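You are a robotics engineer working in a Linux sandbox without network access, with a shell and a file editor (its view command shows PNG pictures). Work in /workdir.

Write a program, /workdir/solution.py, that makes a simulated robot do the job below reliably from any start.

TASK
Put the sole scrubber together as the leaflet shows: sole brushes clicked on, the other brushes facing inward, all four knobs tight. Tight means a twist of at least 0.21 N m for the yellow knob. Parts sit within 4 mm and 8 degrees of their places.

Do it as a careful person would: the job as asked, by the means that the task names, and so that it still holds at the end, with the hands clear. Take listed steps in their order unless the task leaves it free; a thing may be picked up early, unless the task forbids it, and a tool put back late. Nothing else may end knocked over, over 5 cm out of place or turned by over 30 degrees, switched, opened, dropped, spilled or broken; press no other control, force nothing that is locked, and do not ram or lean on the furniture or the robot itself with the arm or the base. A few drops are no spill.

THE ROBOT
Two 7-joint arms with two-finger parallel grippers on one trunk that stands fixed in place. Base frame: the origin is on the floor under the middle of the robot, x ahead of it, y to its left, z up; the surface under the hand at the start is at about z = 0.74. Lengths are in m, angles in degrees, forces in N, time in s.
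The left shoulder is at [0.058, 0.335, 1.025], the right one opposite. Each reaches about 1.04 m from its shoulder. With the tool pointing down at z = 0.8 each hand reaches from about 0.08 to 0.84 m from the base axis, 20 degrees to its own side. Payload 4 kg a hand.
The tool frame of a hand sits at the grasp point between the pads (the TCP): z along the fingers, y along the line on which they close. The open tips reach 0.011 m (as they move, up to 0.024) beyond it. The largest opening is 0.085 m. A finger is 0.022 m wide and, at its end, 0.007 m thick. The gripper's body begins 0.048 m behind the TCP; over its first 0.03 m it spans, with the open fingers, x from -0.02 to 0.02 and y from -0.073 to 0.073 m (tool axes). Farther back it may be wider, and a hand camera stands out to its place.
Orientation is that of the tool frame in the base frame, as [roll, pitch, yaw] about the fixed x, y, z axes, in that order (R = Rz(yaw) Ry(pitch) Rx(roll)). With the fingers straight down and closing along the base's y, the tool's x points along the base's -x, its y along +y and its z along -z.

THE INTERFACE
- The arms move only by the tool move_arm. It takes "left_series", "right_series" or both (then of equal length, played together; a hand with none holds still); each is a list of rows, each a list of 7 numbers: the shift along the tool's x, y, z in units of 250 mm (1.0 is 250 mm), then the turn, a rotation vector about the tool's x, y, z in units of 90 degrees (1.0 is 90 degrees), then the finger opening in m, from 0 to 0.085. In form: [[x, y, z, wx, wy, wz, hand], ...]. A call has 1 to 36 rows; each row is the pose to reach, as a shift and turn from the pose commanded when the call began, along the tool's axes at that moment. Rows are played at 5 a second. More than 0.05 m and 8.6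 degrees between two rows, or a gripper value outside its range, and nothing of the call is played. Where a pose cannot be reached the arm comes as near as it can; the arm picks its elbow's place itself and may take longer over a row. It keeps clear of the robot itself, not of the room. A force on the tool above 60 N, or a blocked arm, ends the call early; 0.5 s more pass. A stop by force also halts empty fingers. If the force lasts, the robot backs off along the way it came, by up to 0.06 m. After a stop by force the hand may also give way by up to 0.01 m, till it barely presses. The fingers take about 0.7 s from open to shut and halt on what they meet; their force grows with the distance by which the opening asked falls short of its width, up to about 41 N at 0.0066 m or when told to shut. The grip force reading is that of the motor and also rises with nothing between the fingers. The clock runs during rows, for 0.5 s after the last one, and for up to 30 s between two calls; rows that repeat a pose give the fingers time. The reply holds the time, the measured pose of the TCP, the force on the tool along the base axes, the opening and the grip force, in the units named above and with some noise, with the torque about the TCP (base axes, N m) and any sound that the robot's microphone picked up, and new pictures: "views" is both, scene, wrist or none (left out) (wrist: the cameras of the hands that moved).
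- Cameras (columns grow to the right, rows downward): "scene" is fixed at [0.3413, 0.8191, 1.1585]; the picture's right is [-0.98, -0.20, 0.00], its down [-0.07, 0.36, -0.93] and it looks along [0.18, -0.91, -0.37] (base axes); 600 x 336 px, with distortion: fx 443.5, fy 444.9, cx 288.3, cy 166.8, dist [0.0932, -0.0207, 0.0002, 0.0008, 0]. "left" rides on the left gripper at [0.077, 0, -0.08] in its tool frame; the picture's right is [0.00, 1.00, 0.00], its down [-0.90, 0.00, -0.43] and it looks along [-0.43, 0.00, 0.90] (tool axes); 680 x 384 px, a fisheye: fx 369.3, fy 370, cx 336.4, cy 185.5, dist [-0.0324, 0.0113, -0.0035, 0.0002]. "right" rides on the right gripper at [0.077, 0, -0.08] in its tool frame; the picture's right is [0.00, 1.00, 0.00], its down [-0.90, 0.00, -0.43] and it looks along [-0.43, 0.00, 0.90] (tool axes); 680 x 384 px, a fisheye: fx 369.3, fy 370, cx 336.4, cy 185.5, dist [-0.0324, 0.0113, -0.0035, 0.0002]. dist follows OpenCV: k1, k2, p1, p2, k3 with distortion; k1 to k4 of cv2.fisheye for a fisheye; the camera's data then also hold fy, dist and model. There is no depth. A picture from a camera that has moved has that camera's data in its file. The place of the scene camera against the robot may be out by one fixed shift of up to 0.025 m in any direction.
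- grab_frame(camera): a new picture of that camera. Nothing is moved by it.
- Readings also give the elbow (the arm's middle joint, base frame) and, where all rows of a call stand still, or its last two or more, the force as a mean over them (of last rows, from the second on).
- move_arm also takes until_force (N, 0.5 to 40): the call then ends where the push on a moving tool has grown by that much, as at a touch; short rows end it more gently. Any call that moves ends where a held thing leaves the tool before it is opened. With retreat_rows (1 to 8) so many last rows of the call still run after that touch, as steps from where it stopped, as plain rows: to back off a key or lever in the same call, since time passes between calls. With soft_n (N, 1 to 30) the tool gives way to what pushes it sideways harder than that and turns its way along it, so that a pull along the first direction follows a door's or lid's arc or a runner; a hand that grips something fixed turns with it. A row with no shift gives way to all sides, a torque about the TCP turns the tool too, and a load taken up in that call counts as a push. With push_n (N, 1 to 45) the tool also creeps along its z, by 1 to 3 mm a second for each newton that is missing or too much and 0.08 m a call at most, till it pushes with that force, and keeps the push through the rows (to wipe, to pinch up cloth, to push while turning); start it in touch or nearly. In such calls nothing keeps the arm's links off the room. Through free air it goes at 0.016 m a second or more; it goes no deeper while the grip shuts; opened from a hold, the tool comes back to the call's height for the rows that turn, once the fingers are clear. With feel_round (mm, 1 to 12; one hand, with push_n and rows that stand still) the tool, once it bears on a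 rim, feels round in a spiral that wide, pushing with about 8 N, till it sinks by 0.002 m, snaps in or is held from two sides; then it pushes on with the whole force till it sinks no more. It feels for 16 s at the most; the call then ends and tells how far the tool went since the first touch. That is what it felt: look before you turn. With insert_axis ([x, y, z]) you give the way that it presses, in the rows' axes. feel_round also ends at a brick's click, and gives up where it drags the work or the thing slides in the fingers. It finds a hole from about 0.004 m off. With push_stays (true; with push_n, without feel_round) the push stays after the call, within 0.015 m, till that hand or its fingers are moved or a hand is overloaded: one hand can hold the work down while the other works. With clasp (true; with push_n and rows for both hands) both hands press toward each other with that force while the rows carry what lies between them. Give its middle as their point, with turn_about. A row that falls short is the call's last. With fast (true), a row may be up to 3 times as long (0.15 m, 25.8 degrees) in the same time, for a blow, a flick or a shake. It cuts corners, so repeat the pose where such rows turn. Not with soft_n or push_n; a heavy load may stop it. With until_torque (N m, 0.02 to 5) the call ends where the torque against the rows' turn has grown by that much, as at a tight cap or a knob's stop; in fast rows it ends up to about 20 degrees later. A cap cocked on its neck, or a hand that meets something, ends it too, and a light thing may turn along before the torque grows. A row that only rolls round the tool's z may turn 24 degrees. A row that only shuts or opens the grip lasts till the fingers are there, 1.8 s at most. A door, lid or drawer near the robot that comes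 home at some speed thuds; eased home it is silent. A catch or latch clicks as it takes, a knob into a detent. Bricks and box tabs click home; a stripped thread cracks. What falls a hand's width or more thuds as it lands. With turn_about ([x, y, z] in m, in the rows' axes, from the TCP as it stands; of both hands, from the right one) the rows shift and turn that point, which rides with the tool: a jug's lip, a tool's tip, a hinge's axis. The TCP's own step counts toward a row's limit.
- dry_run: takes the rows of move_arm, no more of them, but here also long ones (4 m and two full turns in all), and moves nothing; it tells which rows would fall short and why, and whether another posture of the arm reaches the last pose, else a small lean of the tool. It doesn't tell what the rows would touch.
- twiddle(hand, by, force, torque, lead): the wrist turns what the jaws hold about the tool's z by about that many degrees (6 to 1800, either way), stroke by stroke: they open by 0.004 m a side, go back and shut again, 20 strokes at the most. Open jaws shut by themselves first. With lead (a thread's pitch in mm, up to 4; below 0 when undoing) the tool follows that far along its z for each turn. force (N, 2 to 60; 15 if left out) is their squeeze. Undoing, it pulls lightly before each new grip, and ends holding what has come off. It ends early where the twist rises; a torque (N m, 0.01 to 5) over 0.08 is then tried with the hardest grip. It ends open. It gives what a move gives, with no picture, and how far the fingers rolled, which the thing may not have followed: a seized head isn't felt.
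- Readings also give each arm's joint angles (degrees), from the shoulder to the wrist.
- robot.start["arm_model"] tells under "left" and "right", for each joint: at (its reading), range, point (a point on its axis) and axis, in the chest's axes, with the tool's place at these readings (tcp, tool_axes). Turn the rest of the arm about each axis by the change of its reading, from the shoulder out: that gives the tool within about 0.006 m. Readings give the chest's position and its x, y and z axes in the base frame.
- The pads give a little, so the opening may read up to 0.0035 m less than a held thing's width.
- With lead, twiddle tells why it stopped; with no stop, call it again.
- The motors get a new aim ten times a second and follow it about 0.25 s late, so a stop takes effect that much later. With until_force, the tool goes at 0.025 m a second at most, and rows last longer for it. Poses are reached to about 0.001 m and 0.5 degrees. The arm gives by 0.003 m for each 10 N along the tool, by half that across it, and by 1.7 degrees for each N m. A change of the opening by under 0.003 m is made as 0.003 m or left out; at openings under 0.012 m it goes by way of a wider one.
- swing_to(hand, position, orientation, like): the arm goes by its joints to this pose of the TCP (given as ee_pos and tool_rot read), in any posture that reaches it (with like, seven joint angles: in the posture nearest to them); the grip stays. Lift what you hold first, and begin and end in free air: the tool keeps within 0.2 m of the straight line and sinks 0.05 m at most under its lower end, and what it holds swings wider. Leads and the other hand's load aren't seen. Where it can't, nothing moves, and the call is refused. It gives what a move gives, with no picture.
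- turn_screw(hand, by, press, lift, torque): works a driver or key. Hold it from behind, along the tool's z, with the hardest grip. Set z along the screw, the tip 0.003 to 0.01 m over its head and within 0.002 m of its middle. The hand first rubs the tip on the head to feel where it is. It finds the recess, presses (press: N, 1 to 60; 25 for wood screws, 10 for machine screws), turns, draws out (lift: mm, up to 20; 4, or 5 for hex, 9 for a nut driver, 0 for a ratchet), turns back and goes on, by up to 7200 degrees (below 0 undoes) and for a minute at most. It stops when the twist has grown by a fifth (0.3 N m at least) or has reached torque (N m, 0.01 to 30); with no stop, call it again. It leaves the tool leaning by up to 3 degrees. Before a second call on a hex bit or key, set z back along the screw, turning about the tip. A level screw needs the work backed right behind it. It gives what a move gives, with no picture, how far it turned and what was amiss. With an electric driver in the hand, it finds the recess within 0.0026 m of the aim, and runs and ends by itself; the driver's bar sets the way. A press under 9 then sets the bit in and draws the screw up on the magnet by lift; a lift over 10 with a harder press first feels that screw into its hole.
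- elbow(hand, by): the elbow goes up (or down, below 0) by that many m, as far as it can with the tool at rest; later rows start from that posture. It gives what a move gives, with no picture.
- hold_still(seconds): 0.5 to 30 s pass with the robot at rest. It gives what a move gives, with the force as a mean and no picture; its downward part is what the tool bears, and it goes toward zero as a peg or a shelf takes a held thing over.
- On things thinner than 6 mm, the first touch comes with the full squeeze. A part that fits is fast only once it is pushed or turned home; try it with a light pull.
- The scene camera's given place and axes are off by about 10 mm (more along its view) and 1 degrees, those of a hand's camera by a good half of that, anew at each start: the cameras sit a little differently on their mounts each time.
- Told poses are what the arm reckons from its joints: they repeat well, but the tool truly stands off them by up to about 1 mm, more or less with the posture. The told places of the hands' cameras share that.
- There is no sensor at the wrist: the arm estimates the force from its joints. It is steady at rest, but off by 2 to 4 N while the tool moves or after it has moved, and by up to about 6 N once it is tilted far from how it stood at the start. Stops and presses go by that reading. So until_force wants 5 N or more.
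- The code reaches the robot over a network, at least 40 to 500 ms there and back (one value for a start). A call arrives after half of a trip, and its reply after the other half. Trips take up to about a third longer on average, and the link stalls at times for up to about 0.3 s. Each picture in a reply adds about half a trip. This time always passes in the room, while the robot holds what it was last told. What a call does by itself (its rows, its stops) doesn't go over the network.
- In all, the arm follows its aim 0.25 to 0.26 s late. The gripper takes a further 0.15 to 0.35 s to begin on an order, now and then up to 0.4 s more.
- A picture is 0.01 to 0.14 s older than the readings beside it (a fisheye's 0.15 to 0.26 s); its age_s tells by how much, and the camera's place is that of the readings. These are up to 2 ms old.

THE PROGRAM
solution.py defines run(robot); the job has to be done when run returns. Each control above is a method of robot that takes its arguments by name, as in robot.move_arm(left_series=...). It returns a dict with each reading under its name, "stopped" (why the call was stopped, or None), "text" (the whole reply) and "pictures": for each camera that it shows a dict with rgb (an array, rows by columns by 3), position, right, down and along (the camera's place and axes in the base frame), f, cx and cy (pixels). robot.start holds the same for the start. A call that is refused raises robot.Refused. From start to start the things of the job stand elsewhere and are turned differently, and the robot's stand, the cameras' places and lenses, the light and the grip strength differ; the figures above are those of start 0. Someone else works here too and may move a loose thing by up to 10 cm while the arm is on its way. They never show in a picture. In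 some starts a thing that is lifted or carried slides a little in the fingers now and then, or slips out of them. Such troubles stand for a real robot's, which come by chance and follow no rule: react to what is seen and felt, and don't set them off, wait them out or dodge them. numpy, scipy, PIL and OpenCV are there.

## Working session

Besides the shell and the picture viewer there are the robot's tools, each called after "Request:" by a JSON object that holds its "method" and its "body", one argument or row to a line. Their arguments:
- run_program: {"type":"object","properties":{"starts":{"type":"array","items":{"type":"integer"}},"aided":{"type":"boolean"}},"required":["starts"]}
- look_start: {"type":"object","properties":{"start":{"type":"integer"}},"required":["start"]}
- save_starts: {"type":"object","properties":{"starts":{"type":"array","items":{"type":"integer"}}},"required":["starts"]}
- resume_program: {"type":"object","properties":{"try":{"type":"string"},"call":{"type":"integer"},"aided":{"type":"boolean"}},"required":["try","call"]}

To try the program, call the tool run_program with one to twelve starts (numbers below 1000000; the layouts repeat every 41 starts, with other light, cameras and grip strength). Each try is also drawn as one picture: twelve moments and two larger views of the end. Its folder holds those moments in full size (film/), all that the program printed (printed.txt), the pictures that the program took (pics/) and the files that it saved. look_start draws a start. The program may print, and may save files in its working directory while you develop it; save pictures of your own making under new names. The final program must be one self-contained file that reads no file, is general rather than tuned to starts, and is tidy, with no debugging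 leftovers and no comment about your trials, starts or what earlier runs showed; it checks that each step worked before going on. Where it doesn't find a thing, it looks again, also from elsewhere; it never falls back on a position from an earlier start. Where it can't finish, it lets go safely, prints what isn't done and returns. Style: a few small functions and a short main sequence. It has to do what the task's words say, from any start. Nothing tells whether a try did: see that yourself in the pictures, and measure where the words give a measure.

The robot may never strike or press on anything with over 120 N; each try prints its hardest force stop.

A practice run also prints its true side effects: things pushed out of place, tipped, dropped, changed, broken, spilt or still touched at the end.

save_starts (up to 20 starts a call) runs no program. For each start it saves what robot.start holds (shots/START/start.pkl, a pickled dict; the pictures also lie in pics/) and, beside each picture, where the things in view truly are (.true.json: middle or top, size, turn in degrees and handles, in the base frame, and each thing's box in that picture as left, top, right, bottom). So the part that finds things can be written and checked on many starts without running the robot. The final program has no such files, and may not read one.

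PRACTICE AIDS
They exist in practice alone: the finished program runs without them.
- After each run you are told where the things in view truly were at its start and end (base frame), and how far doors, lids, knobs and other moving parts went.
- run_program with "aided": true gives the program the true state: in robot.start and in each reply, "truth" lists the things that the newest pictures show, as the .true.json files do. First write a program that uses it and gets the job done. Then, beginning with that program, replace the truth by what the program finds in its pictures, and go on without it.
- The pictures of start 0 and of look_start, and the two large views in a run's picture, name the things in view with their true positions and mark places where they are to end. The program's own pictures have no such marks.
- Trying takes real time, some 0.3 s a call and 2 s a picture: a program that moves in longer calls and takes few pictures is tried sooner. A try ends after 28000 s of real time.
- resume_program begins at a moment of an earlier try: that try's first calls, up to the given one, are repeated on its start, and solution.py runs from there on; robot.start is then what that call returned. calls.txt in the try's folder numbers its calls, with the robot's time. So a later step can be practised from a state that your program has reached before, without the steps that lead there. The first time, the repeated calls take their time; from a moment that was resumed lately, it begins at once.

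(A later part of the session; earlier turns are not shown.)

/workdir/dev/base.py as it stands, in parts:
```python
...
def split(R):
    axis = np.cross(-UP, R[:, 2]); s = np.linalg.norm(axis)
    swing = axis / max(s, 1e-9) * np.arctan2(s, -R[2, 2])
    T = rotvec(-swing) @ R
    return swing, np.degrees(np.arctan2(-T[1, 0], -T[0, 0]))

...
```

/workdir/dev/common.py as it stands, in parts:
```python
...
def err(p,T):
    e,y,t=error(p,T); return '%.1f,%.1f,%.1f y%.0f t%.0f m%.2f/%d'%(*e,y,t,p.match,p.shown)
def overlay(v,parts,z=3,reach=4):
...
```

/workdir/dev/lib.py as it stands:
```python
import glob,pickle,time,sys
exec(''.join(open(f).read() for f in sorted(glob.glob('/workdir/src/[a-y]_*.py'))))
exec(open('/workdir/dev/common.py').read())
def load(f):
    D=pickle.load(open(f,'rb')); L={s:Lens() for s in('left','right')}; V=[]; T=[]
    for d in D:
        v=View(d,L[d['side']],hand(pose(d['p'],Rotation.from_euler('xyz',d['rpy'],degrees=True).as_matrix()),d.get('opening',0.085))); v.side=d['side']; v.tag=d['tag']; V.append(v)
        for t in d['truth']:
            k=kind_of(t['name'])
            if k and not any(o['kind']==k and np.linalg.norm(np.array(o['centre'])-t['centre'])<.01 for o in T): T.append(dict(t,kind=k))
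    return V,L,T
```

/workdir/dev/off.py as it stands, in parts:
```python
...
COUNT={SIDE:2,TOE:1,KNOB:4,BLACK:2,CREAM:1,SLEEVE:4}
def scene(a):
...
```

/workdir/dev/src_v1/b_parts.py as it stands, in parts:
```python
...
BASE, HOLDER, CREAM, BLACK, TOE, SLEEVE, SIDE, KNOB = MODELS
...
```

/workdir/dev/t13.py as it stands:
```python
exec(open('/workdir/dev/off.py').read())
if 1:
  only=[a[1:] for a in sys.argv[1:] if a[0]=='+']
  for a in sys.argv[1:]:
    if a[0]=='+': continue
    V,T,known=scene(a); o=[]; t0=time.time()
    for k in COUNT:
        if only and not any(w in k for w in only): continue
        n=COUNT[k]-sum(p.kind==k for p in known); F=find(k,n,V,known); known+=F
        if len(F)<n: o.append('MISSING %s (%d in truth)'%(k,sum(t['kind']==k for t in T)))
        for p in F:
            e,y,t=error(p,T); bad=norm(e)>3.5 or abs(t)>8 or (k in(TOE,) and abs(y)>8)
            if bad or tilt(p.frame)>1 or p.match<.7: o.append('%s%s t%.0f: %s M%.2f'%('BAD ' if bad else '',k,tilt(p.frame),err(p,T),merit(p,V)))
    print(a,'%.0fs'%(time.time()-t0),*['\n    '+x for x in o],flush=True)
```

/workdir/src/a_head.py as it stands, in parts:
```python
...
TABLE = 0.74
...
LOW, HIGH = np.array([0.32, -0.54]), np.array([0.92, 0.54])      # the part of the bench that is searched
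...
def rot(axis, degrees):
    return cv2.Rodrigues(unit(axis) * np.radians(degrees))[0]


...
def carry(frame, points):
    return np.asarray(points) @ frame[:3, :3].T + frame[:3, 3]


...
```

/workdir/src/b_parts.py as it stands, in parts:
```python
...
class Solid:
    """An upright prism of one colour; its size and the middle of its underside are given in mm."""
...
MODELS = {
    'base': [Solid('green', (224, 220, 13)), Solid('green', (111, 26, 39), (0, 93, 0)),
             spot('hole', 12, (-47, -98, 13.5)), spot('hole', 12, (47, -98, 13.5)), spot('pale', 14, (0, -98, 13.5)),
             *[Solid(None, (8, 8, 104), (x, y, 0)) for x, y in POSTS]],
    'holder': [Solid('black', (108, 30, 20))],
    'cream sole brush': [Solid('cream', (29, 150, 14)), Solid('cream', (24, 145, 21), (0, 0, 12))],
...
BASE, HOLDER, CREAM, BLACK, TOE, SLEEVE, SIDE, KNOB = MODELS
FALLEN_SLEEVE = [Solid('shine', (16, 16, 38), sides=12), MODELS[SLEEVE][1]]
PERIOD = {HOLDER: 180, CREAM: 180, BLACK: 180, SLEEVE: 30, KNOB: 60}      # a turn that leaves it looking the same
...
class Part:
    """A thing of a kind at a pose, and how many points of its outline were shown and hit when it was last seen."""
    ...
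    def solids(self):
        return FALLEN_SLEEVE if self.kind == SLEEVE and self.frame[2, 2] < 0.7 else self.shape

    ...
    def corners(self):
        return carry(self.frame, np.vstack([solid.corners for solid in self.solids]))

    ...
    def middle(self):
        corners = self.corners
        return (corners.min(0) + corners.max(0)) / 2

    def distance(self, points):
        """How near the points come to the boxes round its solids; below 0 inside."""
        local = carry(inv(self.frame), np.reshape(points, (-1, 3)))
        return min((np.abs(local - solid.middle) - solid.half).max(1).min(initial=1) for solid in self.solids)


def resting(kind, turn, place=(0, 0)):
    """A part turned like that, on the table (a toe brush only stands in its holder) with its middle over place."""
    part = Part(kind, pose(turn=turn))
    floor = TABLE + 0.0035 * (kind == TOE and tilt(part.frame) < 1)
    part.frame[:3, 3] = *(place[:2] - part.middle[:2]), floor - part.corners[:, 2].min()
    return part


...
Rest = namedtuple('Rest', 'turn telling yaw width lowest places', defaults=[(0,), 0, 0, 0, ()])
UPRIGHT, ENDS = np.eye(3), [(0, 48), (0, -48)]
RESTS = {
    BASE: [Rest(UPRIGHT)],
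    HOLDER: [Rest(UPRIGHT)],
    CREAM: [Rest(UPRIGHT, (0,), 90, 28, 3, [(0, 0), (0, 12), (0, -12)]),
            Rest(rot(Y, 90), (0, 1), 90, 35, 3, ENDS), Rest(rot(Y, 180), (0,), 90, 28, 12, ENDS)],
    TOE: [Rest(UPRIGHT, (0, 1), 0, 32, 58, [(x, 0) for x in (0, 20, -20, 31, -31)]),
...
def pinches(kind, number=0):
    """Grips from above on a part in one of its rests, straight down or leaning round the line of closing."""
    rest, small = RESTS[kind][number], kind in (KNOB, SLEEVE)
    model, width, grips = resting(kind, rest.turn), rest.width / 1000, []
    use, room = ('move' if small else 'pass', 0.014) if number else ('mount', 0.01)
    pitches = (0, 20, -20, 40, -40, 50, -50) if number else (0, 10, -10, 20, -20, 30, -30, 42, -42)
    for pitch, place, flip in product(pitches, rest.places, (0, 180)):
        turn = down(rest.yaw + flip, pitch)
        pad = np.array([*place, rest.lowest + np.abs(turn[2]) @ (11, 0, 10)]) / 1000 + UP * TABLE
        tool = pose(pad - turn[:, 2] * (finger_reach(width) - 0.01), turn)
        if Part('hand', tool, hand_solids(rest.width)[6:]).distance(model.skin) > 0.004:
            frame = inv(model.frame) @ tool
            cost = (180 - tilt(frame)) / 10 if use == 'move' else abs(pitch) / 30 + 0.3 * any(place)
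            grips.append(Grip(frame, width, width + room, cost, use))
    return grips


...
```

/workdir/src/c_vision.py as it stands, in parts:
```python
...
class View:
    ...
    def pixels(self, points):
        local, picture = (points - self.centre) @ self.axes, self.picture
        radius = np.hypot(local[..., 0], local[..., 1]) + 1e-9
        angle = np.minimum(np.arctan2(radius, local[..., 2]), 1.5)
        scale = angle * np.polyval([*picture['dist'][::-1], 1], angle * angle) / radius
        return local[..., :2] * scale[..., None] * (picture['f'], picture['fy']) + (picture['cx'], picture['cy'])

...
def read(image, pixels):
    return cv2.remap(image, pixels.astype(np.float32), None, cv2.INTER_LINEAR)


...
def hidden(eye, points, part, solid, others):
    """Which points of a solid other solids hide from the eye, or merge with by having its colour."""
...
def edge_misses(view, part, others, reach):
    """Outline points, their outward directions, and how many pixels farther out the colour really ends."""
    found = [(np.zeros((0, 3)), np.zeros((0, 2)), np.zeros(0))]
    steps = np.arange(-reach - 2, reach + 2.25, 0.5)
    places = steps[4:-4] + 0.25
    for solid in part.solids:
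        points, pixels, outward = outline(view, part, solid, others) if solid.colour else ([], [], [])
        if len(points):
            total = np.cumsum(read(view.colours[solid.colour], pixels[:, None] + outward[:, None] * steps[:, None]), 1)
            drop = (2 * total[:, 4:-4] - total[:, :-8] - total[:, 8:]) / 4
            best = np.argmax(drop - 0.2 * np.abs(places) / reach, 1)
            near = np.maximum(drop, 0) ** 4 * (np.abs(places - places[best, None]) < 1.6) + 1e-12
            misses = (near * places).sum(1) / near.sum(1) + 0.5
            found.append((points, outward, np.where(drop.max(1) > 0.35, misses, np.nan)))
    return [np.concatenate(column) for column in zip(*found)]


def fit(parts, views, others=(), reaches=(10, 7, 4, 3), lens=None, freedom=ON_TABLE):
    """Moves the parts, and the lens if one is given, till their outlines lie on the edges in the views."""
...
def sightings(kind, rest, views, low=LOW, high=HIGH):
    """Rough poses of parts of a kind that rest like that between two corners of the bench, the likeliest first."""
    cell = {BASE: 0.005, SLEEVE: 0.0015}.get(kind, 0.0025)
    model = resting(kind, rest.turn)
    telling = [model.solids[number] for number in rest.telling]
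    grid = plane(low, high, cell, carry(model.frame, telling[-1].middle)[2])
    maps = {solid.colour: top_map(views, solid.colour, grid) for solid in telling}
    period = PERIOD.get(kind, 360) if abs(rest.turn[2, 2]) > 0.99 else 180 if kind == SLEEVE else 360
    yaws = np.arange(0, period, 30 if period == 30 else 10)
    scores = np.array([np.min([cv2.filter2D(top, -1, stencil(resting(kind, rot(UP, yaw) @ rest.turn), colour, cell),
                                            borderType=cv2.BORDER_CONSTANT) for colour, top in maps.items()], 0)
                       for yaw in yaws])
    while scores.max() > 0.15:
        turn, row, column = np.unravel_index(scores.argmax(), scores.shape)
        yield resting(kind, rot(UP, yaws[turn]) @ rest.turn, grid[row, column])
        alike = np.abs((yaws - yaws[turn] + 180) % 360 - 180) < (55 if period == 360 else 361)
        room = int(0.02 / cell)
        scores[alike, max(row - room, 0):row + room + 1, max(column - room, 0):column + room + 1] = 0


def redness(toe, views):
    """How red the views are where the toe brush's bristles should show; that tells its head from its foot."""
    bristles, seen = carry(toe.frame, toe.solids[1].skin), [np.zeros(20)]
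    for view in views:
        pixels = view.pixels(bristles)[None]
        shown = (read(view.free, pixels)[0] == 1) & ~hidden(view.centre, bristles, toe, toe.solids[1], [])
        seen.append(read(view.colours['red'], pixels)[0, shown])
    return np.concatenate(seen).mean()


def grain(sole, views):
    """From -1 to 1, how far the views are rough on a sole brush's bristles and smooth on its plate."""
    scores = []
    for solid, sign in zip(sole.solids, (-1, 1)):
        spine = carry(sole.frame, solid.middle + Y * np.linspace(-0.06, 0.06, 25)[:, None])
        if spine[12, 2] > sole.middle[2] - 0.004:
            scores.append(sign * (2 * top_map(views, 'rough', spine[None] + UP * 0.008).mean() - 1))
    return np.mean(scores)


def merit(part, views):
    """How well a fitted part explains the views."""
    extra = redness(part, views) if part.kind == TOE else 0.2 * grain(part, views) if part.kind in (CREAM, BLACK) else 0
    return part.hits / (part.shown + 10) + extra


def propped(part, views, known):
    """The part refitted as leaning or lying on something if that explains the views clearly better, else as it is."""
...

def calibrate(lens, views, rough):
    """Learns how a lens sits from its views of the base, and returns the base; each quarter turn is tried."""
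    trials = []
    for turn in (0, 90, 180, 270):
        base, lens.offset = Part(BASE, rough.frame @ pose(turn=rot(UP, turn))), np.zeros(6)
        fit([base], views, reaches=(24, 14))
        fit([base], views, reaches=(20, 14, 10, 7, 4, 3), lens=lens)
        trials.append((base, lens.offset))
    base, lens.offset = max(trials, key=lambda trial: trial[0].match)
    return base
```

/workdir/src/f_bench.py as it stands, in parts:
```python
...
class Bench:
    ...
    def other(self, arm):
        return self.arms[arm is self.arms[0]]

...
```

View /workdir/dev/a.png

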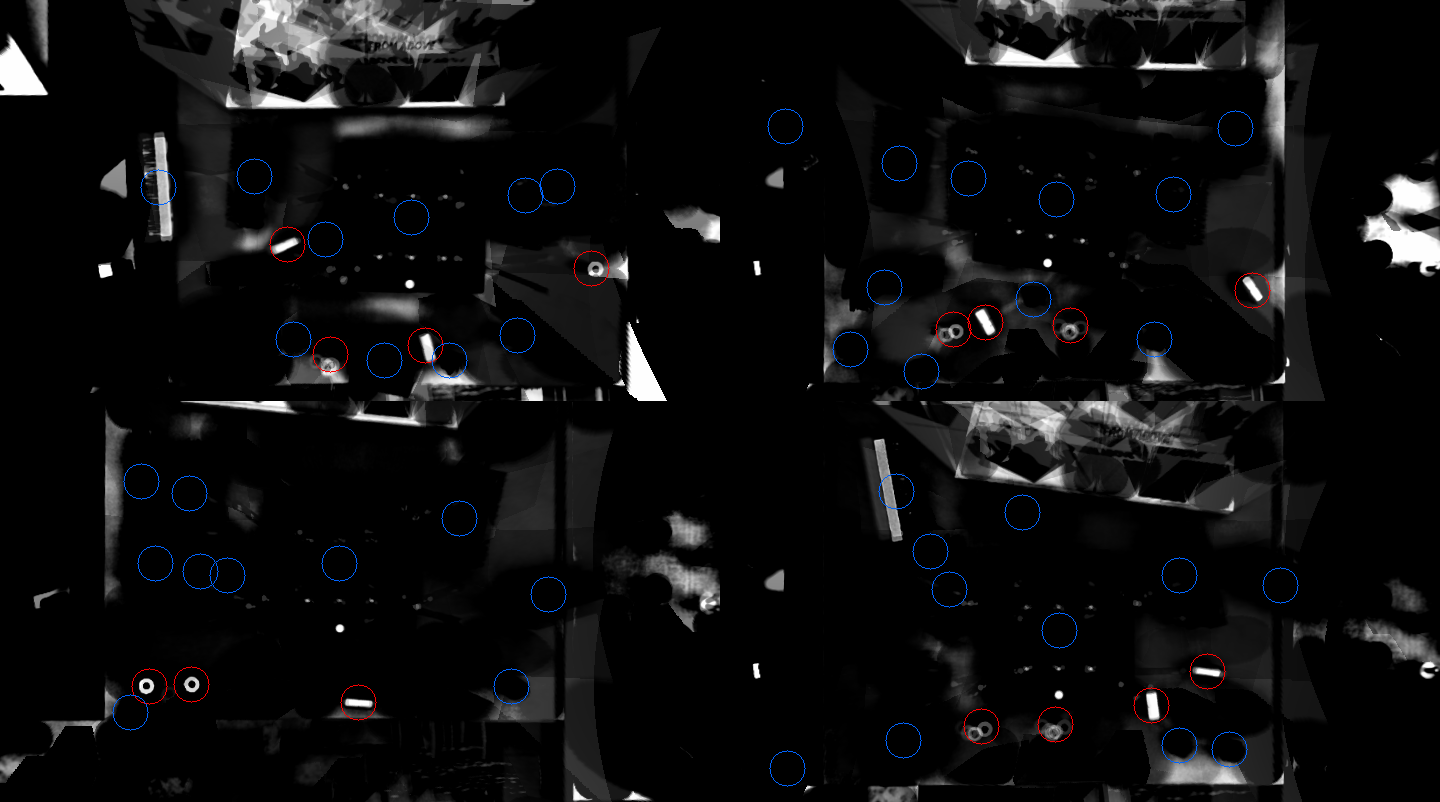

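```bash
cd /workdir && python3 - <<'EOF'
p='/workdir/src/b_parts.py'; s=open(p).read()
s=s.replace("Solid('shine', (16, 16, 38), sides=12), MODELS[SLEEVE][1]]","Solid('shine', (13, 13, 38), (-4, 0, 0), 12), MODELS[SLEEVE][1]]      # it mirrors the ceiling")
s=s.replace("Rest(rot(Y, 90), (0, 1), 90, 35, 3, ENDS)","Rest(rot(Y, 96), (0, 1), 90, 35, 6, ENDS)")
s=s.replace("""    model, width, grips = resting(kind, rest.turn), rest.width / 1000, []
""","""    model, width, grips = resting(kind, rest.turn if small else rest.turn.round()), rest.width / 1000, []
""")
open(p,'w').write(s)
p='/workdir/src/c_vision.py'; s=open(p).read()
s=s.replace("""        if len(points):
            total = np.cumsum(read(view.colours[solid.colour], pixels[:, None] + outward[:, None] * steps[:, None]), 1)
""","""        if len(points):
            soft = 2.5 if solid.colour == 'shine' else 1
            total = np.cumsum(read(view.colours[solid.colour], pixels[:, None] + outward[:, None] * steps[:, None] * soft), 1)
""")
s=s.replace("found.append((points, outward, np.where","found.append((points, outward / soft, np.where")
s=s.replace("while scores.max() > 0.15:","while scores.max() > (0.45 if 'shine' in maps else 0.15):")
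open(p,'w').write(s)
EOF
cat > dev/t15.py <<'EOF'
exec(open('/workdir/dev/off.py').read())
for a in sys.argv[1:]:
    a,w=a.split('/'); V,T,known=scene(a); k=[k for k in COUNT if w in k][0]; print('==',a,k)
    for t in [t for t in T if t['kind']==k and t['tilt']>8]:
        c=np.array(t['centre']); print(' truth',c,t['yaw'],t['tilt'])
        for i,r in enumerate(RESTS[k]):
            for n,p in enumerate(list(islice((p for p in sightings(k,r,V) if norm(p.middle[:2]-c[:2])<.04),4))):
                fit([p],V,known); f=Part(k,p.frame); fit([f],V,known,(20,14,10,7,4,3,3),freedom=np.eye(6))
                if merit(f,V)>.5 or n==0: print('  rest',i,err(p,T),'M%.2f'%merit(p,V),'| free',err(f,T),'M%.2f'%merit(f,V))
EOF
timeout 570 python3 dev/t15.py 027_start8:-16:-8/side 027_start8:-16:-8/toe 027_start12:-16:-8/toe 027_start2:-16:-8/cream 027_start2:-16:-8/side 027_start8:-16:-8/black 027_start12:-16:-8/sleeve 027_start16:-16:-8/sleeve
```

```text
== 027_start8:-16:-8 side brush
 truth [ 0.729 -0.233  0.765] 30.0 90
  rest 0 1.0,10.7,-5.0 y-143 t-90 m0.07/738 M0.07 | free 3.5,-0.5,-0.4 y-136 t-29 m0.41/715 M0.40
  rest 2 1.4,-2.5,0.0 y39 t0 m0.47/724 M0.47 | free 1.4,-4.5,-0.7 y-105 t6 m0.54/697 M0.54
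  rest 2 1.6,-1.8,0.0 y-141 t0 m0.47/724 M0.46 | free 1.7,-3.8,-0.6 y-101 t-5 m0.54/698 M0.54
  rest 2 -11.1,2.5,0.0 y39 t0 m0.30/743 M0.29 | free 1.4,-4.5,-0.7 y-105 t6 m0.54/697 M0.53
  rest 2 -10.7,3.1,0.0 y-141 t0 m0.30/744 M0.30 | free 1.7,-3.8,-0.6 y-101 t-5 m0.54/698 M0.54
== 027_start8:-16:-8 toe brush
 truth [0.491 0.293 0.798] -87.0 19
  rest 0 -12.1,-4.1,-12.0 y-0 t-19 m0.20/208 M0.53 | free 1.2,0.3,-3.1 y-0 t2 m0.95/203 M1.46
  rest 0 -12.0,-19.0,-12.0 y1 t-19 m0.13/199 M0.35 | free 1.2,0.1,-3.2 y-0 t2 m0.97/205 M1.48
  rest 0 -13.8,20.7,-12.0 y-3 t-19 m0.23/195 M0.55 | free -0.7,10.0,-20.7 y-1 t2 m0.52/160 M0.97
  rest 1 4.2,3.6,-43.5 y-141 t71 m0.11/234 M0.11 | free -1.6,2.6,-43.6 y-142 t95 m0.09/231 M0.09
  rest 2 4.2,8.9,-44.5 y-145 t48 m0.10/221 M0.10 | free 8.6,8.8,-56.7 y-154 t28 m0.14/269 M0.14
  rest 2 1.4,-0.4,-44.5 y36 t48 m0.09/287 M0.10 | free 0.7,0.6,-3.4 y0 t1 m0.86/187 M1.39
  rest 2 -1.4,8.0,-44.5 y-45 t48 m0.06/185 M0.06 | free -2.8,4.9,-32.0 y-36 t51 m0.30/213 M0.58
  rest 3 -7.2,12.0,-41.5 y-164 t71 m0.08/330 M0.22 | free 3.0,1.8,-3.6 y-178 t28 m0.39/273 M0.62
== 027_start12:-16:-8 toe brush
 truth [0.678 0.306 0.774] -14.0 90
  rest 0 1.0,-2.1,12.0 y-177 t-90 m0.26/306 M0.69 | free -4.6,-14.5,13.2 y180 t-67 m0.52/324 M0.96
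  rest 0 14.6,-1.0,12.0 y-167 t-90 m0.15/296 M0.60 | free 1.5,-0.8,-0.8 y-159 t-79 m0.28/324 M0.71
  rest 0 11.7,12.6,12.0 y6 t-90 m0.31/253 M0.74 | free 12.3,18.9,-26.1 y6 t-83 m0.35/361 M0.72
  rest 0 26.4,-5.2,12.0 y-99 t-90 m0.29/287 M0.46 | free 25.4,-6.3,36.1 y-90 t-85 m0.38/253 M0.57
  rest 1 4.3,-3.6,-19.5 y-178 t0 m0.56/279 M0.54 | free 8.2,-4.3,-19.6 y180 t1 m0.85/284 M0.82
  rest 1 4.3,-3.6,-19.5 y2 t0 m0.45/347 M0.43 | free 8.2,-4.3,-19.6 y-0 t-1 m0.68/355 M0.66
  rest 1 5.4,-2.8,-19.5 y92 t0 m0.35/319 M0.34 | free 8.7,-3.7,-28.3 y86 t-20 m0.59/366 M0.57
  rest 1 5.4,-2.8,-19.5 y-88 t0 m0.34/329 M0.33 | free 8.7,-3.7,-28.3 y-94 t20 m0.61/352 M0.59
  rest 2 3.8,-8.0,-20.5 y-1 t-23 m0.36/378 M0.35 | free 8.2,-4.3,-19.6 y-0 t-1 m0.68/355 M0.66
  rest 2 4.9,0.2,-20.5 y-178 t-23 m0.60/278 M0.58 | free 8.2,-4.3,-19.6 y180 t1 m0.85/284 M0.82
  rest 2 8.5,-2.4,-20.5 y87 t-23 m0.54/343 M0.53 | free 8.6,-3.7,-28.3 y86 t-20 m0.59/366 M0.57
  rest 2 3.8,-0.2,-20.5 y-91 t-23 m0.32/348 M0.35 | free 8.7,-3.7,-28.3 y-94 t20 m0.61/352 M0.59
  rest 3 6.7,2.1,-17.5 y2 t0 m0.39/460 M0.72 | free 1.2,-1.0,-2.6 y-0 t3 m0.69/381 M1.03
  rest 3 -17.4,4.3,-17.5 y-0 t0 m0.24/380 M0.51 | free -4.8,5.4,-22.9 y0 t18 m0.33/376 M0.68
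  rest 3 26.3,-1.4,-17.5 y8 t0 m0.15/436 M0.42 | free 2.6,-0.5,-6.0 y-0 t7 m0.67/371 M1.01
  rest 3 -12.3,7.2,-17.5 y-53 t0 m0.12/417 M0.36 | free -8.8,-0.4,-18.8 y-54 t-1 m0.33/390 M0.60
== 027_start2:-16:-8 cream sole brush
 truth [0.64  0.302 0.754] 94.0 96
  rest 0 -2.0,5.5,4.0 y4 t-96 m0.38/358 M0.57 | free -1.0,6.2,-0.1 y3 t-88 m0.47/329 M0.66
  rest 0 -14.8,4.0,4.0 y3 t-96 m0.31/363 M0.50 | free -2.7,5.1,0.8 y0 t-93 m0.56/366 M0.75
  rest 0 14.6,15.9,4.0 y-0 t-96 m0.24/305 M0.38 | free 0.2,4.5,1.1 y1 t-85 m0.52/324 M0.70
  rest 1 -1.1,1.2,0.0 y0 t0 m0.77/347 M0.94 | free -1.3,0.9,2.2 y3 t2 m0.77/344 M0.94
  rest 1 -2.8,-1.5,0.0 y-0 t0 m0.57/338 M0.36 | free -0.2,18.2,-15.5 y10 t-13 m0.55/346 M0.71
  rest 1 4.4,-0.9,0.0 y-1 t0 m0.49/342 M0.29 | free -3.5,-1.9,1.0 y-2 t15 m0.77/349 M0.56
  rest 1 12.6,2.2,0.0 y-0 t0 m0.59/333 M0.76 | free -1.2,0.9,2.3 y4 t2 m0.77/343 M0.94
  rest 2 -1.8,-0.5,1.0 y-2 t84 m0.46/320 M0.26 | free 1.9,24.8,-26.0 y1 t40 m0.60/421 M0.44
== 027_start2:-16:-8 side brush
 truth [ 0.642 -0.296  0.765] 165.0 90
  rest 0 1.7,23.4,-5.0 y-81 t-90 m0.38/770 M0.37 | free 0.6,23.7,-3.3 y-81 t-89 m0.38/747 M0.37
  rest 1 -1.0,0.8,-0.5 y-81 t0 m0.55/461 M0.54 | free -2.4,-1.3,12.5 y96 t11 m0.71/455 M0.70
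  rest 1 -1.1,0.3,-0.5 y99 t0 m0.54/461 M0.53 | free -2.4,-1.7,12.8 y96 t-11 m0.71/454 M0.70
  rest 1 -8.5,1.6,-0.5 y-81 t0 m0.35/465 M0.35 | free -2.4,-1.3,12.5 y95 t11 m0.71/455 M0.70
  rest 1 -8.0,1.1,-0.5 y99 t0 m0.35/465 M0.34 | free -2.5,-1.8,12.8 y96 t-11 m0.72/454 M0.70
  rest 2 0.4,-10.2,5.0 y-176 t89 m0.14/753 M0.14 | free 0.0,-0.3,0.6 y-0 t113 m0.50/772 M0.50
== 027_start8:-16:-8 black sole brush
 truth [0.654 0.167 0.761] 82.0 108
  rest 0 3.6,-3.5,-3.0 y9 t-108 m0.48/505 M0.38 | free 4.6,-4.2,-4.9 y9 t-94 m0.61/501 M0.47
  rest 1 2.5,-0.5,-7.1 y11 t-12 m0.68/521 M0.76 | free 2.4,-0.4,-9.0 y50 t-21 m0.72/523 M0.80
  rest 1 19.5,-0.2,-7.1 y10 t-12 m0.33/532 M0.42 | free 2.4,-0.5,-9.1 y48 t-21 m0.72/521 M0.80
  rest 2 2.7,-6.6,-6.0 y7 t72 m0.50/525 M0.62 | free 2.7,-3.9,-12.2 y7 t62 m0.57/526 M0.68
  rest 2 -18.0,-3.4,-6.0 y16 t72 m0.23/525 M0.22 | free 2.4,-1.7,-13.9 y9 t56 m0.53/593 M0.64
  rest 2 23.7,-4.9,-6.0 y8 t72 m0.24/545 M0.34 | free 2.7,-3.9,-12.2 y8 t62 m0.57/526 M0.67
  rest 2 3.5,-9.7,-6.0 y3 t72 m0.36/499 M0.45 | free 2.7,-4.2,-12.0 y7 t62 m0.56/523 M0.67
== 027_start12:-16:-8 sleeve
 truth [0.47  0.002 0.75 ] -4.0 90
  rest 1 -1.6,-0.1,0.0 y0 t0 m0.95/192 M0.90 | free -1.6,-0.3,1.5 y0 t1 m0.97/192 M0.92
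== 027_start16:-16:-8 sleeve
 truth [ 0.465 -0.108  0.75 ] -83.0 90
  rest 1 -1.0,-1.8,0.0 y0 t0 m1.00/160 M0.94 | free -0.6,-1.9,1.3 y0 t-1 m1.00/160 M0.94
 truth [ 0.515 -0.191  0.75 ] 173.0 90
  rest 1 -0.9,-1.5,0.0 y0 t0 m0.95/174 M0.90 | free -0.4,-0.5,2.3 y0 t-5 m0.96/171 M0.91
```

```bash
cd /workdir && cat > dev/t16.py <<'EOF'
# t16.py SCENE/kind/rest ... : overlay of the plain fit at the toppled truth
exec(open('/workdir/dev/off.py').read())
rows=[]
for a in sys.argv[1:]:
    a,w,i=a.split('/'); V,T,known=scene(a); k=[k for k in COUNT if w in k][0]
    t=[t for t in T if t['kind']==k and t['tilt']>8][0]; c=np.array(t['centre'])
    C=list(islice((p for p in sightings(k,RESTS[k][int(i)],V) if norm(p.middle[:2]-c[:2])<.04),4))
    for p in C: fit([p],V,known)
    p=max(C,key=lambda p:merit(p,V)); ims=[]; r=max(t['size'])*.6+.008
    for v in sorted(V,key=lambda v:-len(edge_misses(v,p,known,3)[2]))[:5]:
        im=overlay(v,[p],3); u=v.pixels(c)*3; s=170/(r/norm(v.centre-c)*370*3)
        ims.append(cv2.warpAffine(im,np.array([[s,0,170-s*u[0]],[0,s,170-s*u[1]]]),(340,340)))
    rows.append(np.hstack(ims))
cv2.imwrite('dev/a.png',np.vstack(rows))
EOF
python3 dev/t16.py 027_start8:-16:-8/side/2 027_start2:-16:-8/side/1 027_start8:-16:-8/black/1
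```

```text
(no output)
```

View /workdir/dev/a.png

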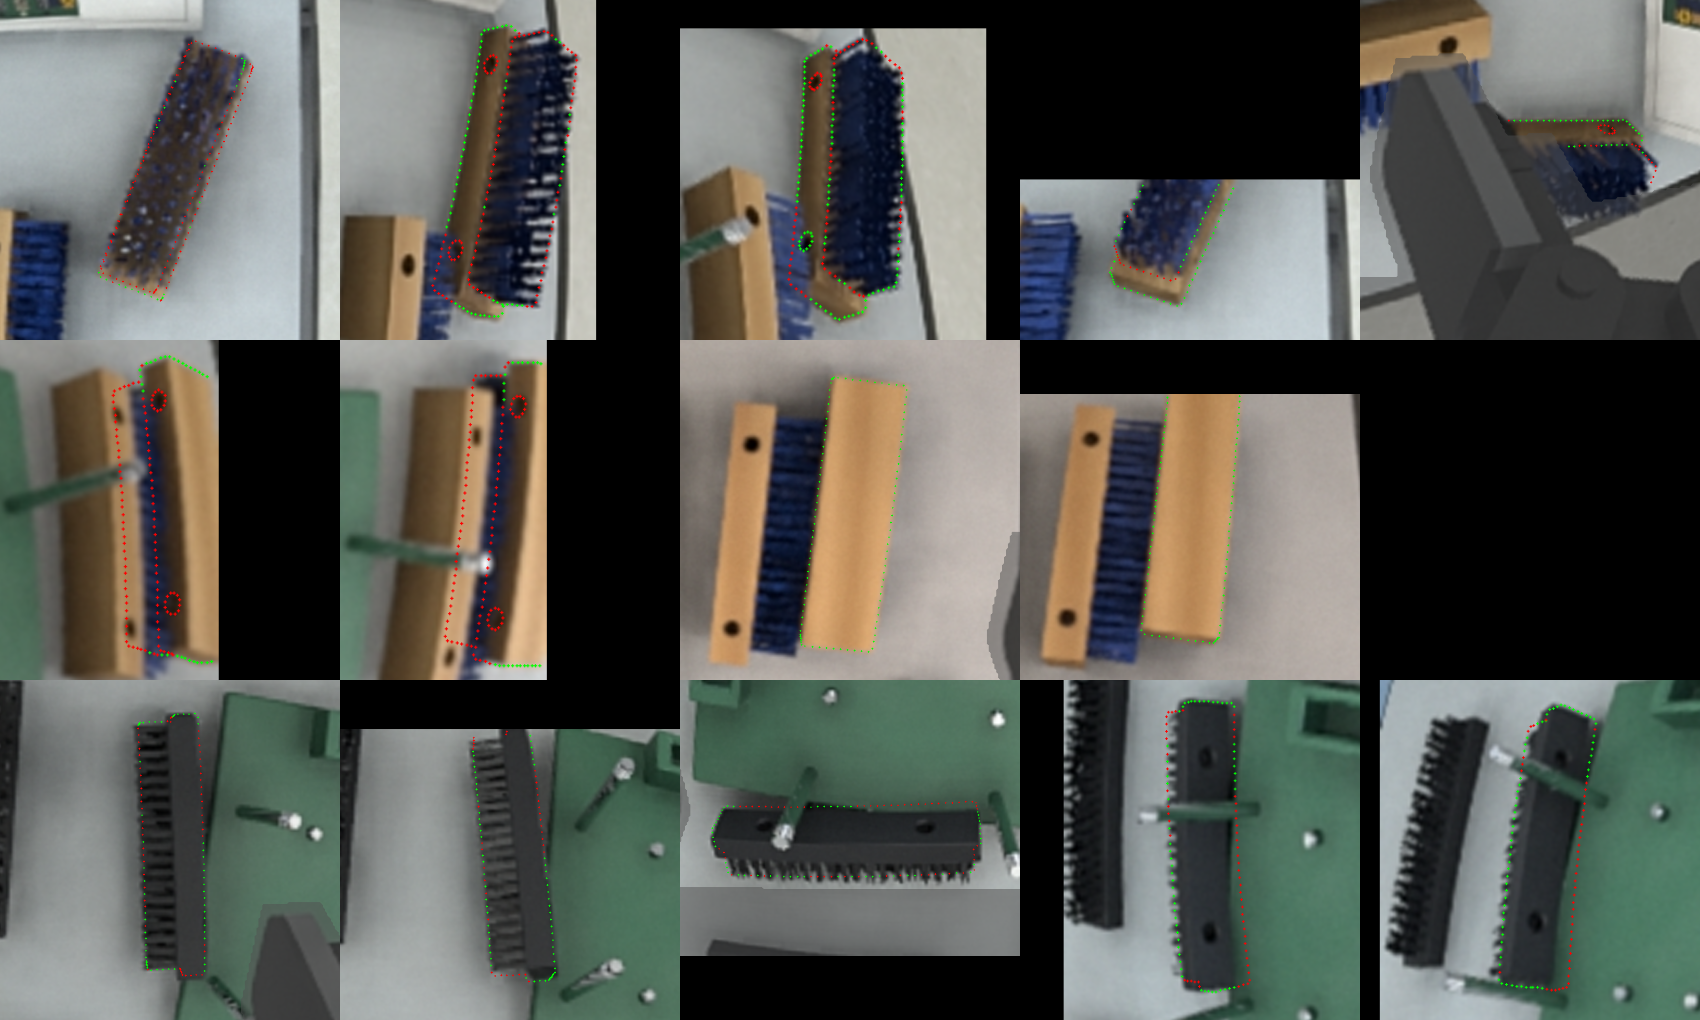

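```bash
cd /workdir && python3 - <<'EOF'
p='/workdir/src/c_vision.py'; s=open(p).read()
a=s.index('def redness('); b=s.index('def grain')
s=s[:a]+'''def bristle_colour(brush, views):
    """How far the views have their colour where a brush's bristles should show; that tells its head from its foot."""
    bristles, seen = brush.solids[1], [np.zeros(20)]
    points = carry(brush.frame, bristles.skin)
    for view in views:
        pixels = view.pixels(points)[None]
        shown = (read(view.free, pixels)[0] == 1) & ~hidden(view.centre, points, brush, bristles, [])
        seen.append(read(view.colours[bristles.colour], pixels)[0, shown])
    return np.concatenate(seen).mean()


'''+s[b:]
a=s.index('def merit('); b=s.index('def calibrate')
s=s[:a]+'''def propped(part):
    """Whether a part leans or lies on something, instead of resting on the table."""
    nearest = max(rest.turn[2] @ part.frame[2, :3] for rest in RESTS[part.kind])
    return nearest < np.cos(np.radians(7)) or part.corners[:, 2].min() > TABLE + 0.007


def merit(part, views):
    """How well a fitted part explains the views."""
    score = part.hits / (part.shown + 10) - 0.08 * propped(part)
    if part.kind in (TOE, SIDE):
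        return score + bristle_colour(part, views)
    return score + (0.2 * grain(part, views) if part.kind in (CREAM, BLACK) else 0)


def likeliest(tried, views, known):
    """The best of some fitted parts; if none fits well, they are also tried leaning or lying on something."""
    ranked = sorted(tried, key=lambda part: -merit(part, views))
    loosened = [Part(part.kind, part.frame) for part in ranked[:10] if ranked[0].match < 0.8]
    for part in loosened:
        fit([part], views, known, (20, 14, 10, 7, 4, 3, 3), freedom=np.eye(6))
    loosened = [part for part in loosened if propped(part) and part.corners[:, 2].min() > TABLE - 0.005]
    return max(ranked[:1] + loosened, key=lambda part: merit(part, views), default=None)


def find(kind, count, views, known, rests, low=LOW, high=HIGH):
    """Up to so many parts of a kind, in any of these rests, that the views show besides the known ones."""
    def new(part):
        alike = [other for other in known + found if MODELS[other.kind][0].colour == MODELS[kind][0].colour]
        return all(other.distance(part.middle) > 0.004 for other in alike)

    tried, found = [], []
    for rest in rests if count else []:
        fresh = filter(new, islice(sightings(kind, rest, views, low, high), 80))
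        tried += islice(fresh, count + 4 if kind != TOE and abs(rest.turn[2, 2]) > 0.99 else 4 * count + 4)
    while len(found) < count:
        for part in tried:
            if not found or norm(part.middle - found[-1].middle) < 0.1:
                fit([part], views, known + found)
        best = likeliest(tried, views, known + found)
        if not best or not new(best) or merit(best, views) < 0.5:
            break
        found.append(best)
        tried = list(filter(new, tried))
    return found


'''+s[b:]
s=s.replace("""        best = likeliest(tried, views, known + found)
        if not best or not new(best) or merit(best, views) < 0.5:
""","""        best = likeliest(list(filter(new, tried)), views, known + found)
        if not best or not new(best) or merit(best, views) < 0.5:
""")
open(p,'w').write(s)
p='/workdir/dev/t13.py'; s=open(p).read()
s=s.replace("F=find(k,n,V,known)","F=find(k,n,V,known,RESTS[k])")
open(p,'w').write(s)
EOF
(timeout 570 python3 dev/t13.py 027_start2:-16:-8 027_start8:-16:-8 027_start2:0:10 > /tmp/a.txt &  timeout 570 python3 dev/t13.py 027_start12:-16:-8 027_start16:-16:-8 027_start16:-16: > /tmp/b.txt; wait); cat /tmp/a.txt /tmp/b.txt
```

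```text
027_start2:-16:-8 18s 
    side brush t90: -1.0,0.8,-0.5 y-81 t0 m0.79/317 M0.98 
    toe brush t67: -1.6,-0.5,-1.5 y0 t0 m0.86/574 M1.45 
    MISSING knob (3 in truth) 
    knob t90: -1.6,-0.0,2.5 y3 t0 m0.84/238 M0.81 
    black sole brush t10: -1.9,0.3,-0.1 y0 t-2 m0.85/719 M0.95 
    cream sole brush t96: -1.1,1.2,0.0 y0 t0 m0.77/347 M0.94 
    BAD sleeve t90: -2.8,2.7,0.0 y0 t0 m0.96/233 M0.92 
    BAD sleeve t90: -2.6,-3.8,0.0 y0 t0 m0.96/167 M0.91 
    BAD sleeve t90: 208.3,-192.9,0.0 y0 t0 m0.90/200 M0.86
027_start8:-16:-8 22s 
    MISSING side brush (2 in truth) 
    BAD toe brush t82: 81.0,184.2,-14.5 y40 t63 m0.27/214 M1.07 
    knob t90: 1.8,-0.7,0.3 y-28 t0 m0.84/314 M0.81 
    BAD black sole brush t96: 2.5,-0.5,-7.1 y11 t-12 m0.68/521 M0.76 
    BAD cream sole brush t0: 3.4,1.8,0.0 y1 t0 m0.71/194 M0.83 
    sleeve t90: 2.2,-1.3,0.0 y0 t0 m0.99/167 M0.94 
    BAD sleeve t90: 334.6,146.3,0.0 y0 t0 m0.90/164 M0.85
027_start2:0:10 34s 
    toe brush t90: -1.8,0.3,-1.5 y-0 t0 m0.75/781 M0.97 
    BAD sleeve t90: 227.0,27.3,-9.0 y0 t90 m0.79/214 M0.75
027_start12:-16:-8 26s 
    side brush t90: -0.4,-1.1,-0.5 y-122 t0 m0.81/521 M1.13 
    BAD toe brush t79: 8.3,166.1,10.4 y37 t-11 m0.29/295 M1.07 
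    MISSING knob (3 in truth) 
    knob t180: 1.0,-0.2,-1.0 y-0 t0 m1.00/60 M0.86 
    BAD knob t17: -0.9,0.0,4.0 y-5 t17 m0.87/218 M0.75 
    black sole brush t96: 0.4,-2.4,-0.1 y-1 t0 m0.72/478 M0.85 
    cream sole brush t0: -3.4,-0.8,0.0 y-0 t0 m0.67/196 M0.69 
    sleeve t90: -1.6,-0.1,0.0 y0 t0 m0.95/192 M0.90 
    BAD sleeve t90: 425.1,-11.7,0.0 y0 t0 m0.83/192 M0.79 
    BAD sleeve t90: 422.3,-37.6,0.0 y0 t0 m0.85/119 M0.78 
    BAD sleeve t90: 419.1,-71.4,0.0 y0 t0 m0.87/143 M0.82
027_start16:-16:-8 21s 
    toe brush t90: 0.1,0.6,-1.5 y1 t0 m0.97/248 M1.49 
    MISSING knob (4 in truth) 
    knob t180: 0.6,1.3,-1.0 y3 t0 m0.79/224 M0.76 
    black sole brush t96: 1.2,0.6,-0.1 y-0 t0 m0.86/743 M1.02 
    cream sole brush t96: 0.5,0.4,0.0 y1 t0 m0.79/364 M0.92 
    sleeve t90: -1.0,-1.8,0.0 y0 t0 m1.00/160 M0.94 
    sleeve t90: -0.9,-1.7,0.0 y0 t0 m0.95/172 M0.90
027_start16:-16: 40s 
    toe brush t90: -0.6,0.9,-1.5 y0 t0 m0.95/554 M1.50 
    knob t180: 0.1,1.3,-1.0 y1 t0 m0.79/390 M0.77 
    black sole brush t96: 0.7,0.7,-0.1 y0 t0 m0.85/1163 M1.01 
    cream sole brush t96: -0.0,1.2,0.0 y0 t0 m0.79/685 M0.94 
    sleeve t90: -0.2,-1.7,0.0 y0 t0 m0.99/259 M0.95 
    sleeve t90: -0.9,-1.0,0.0 y0 t0 m0.96/280 M0.92
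```

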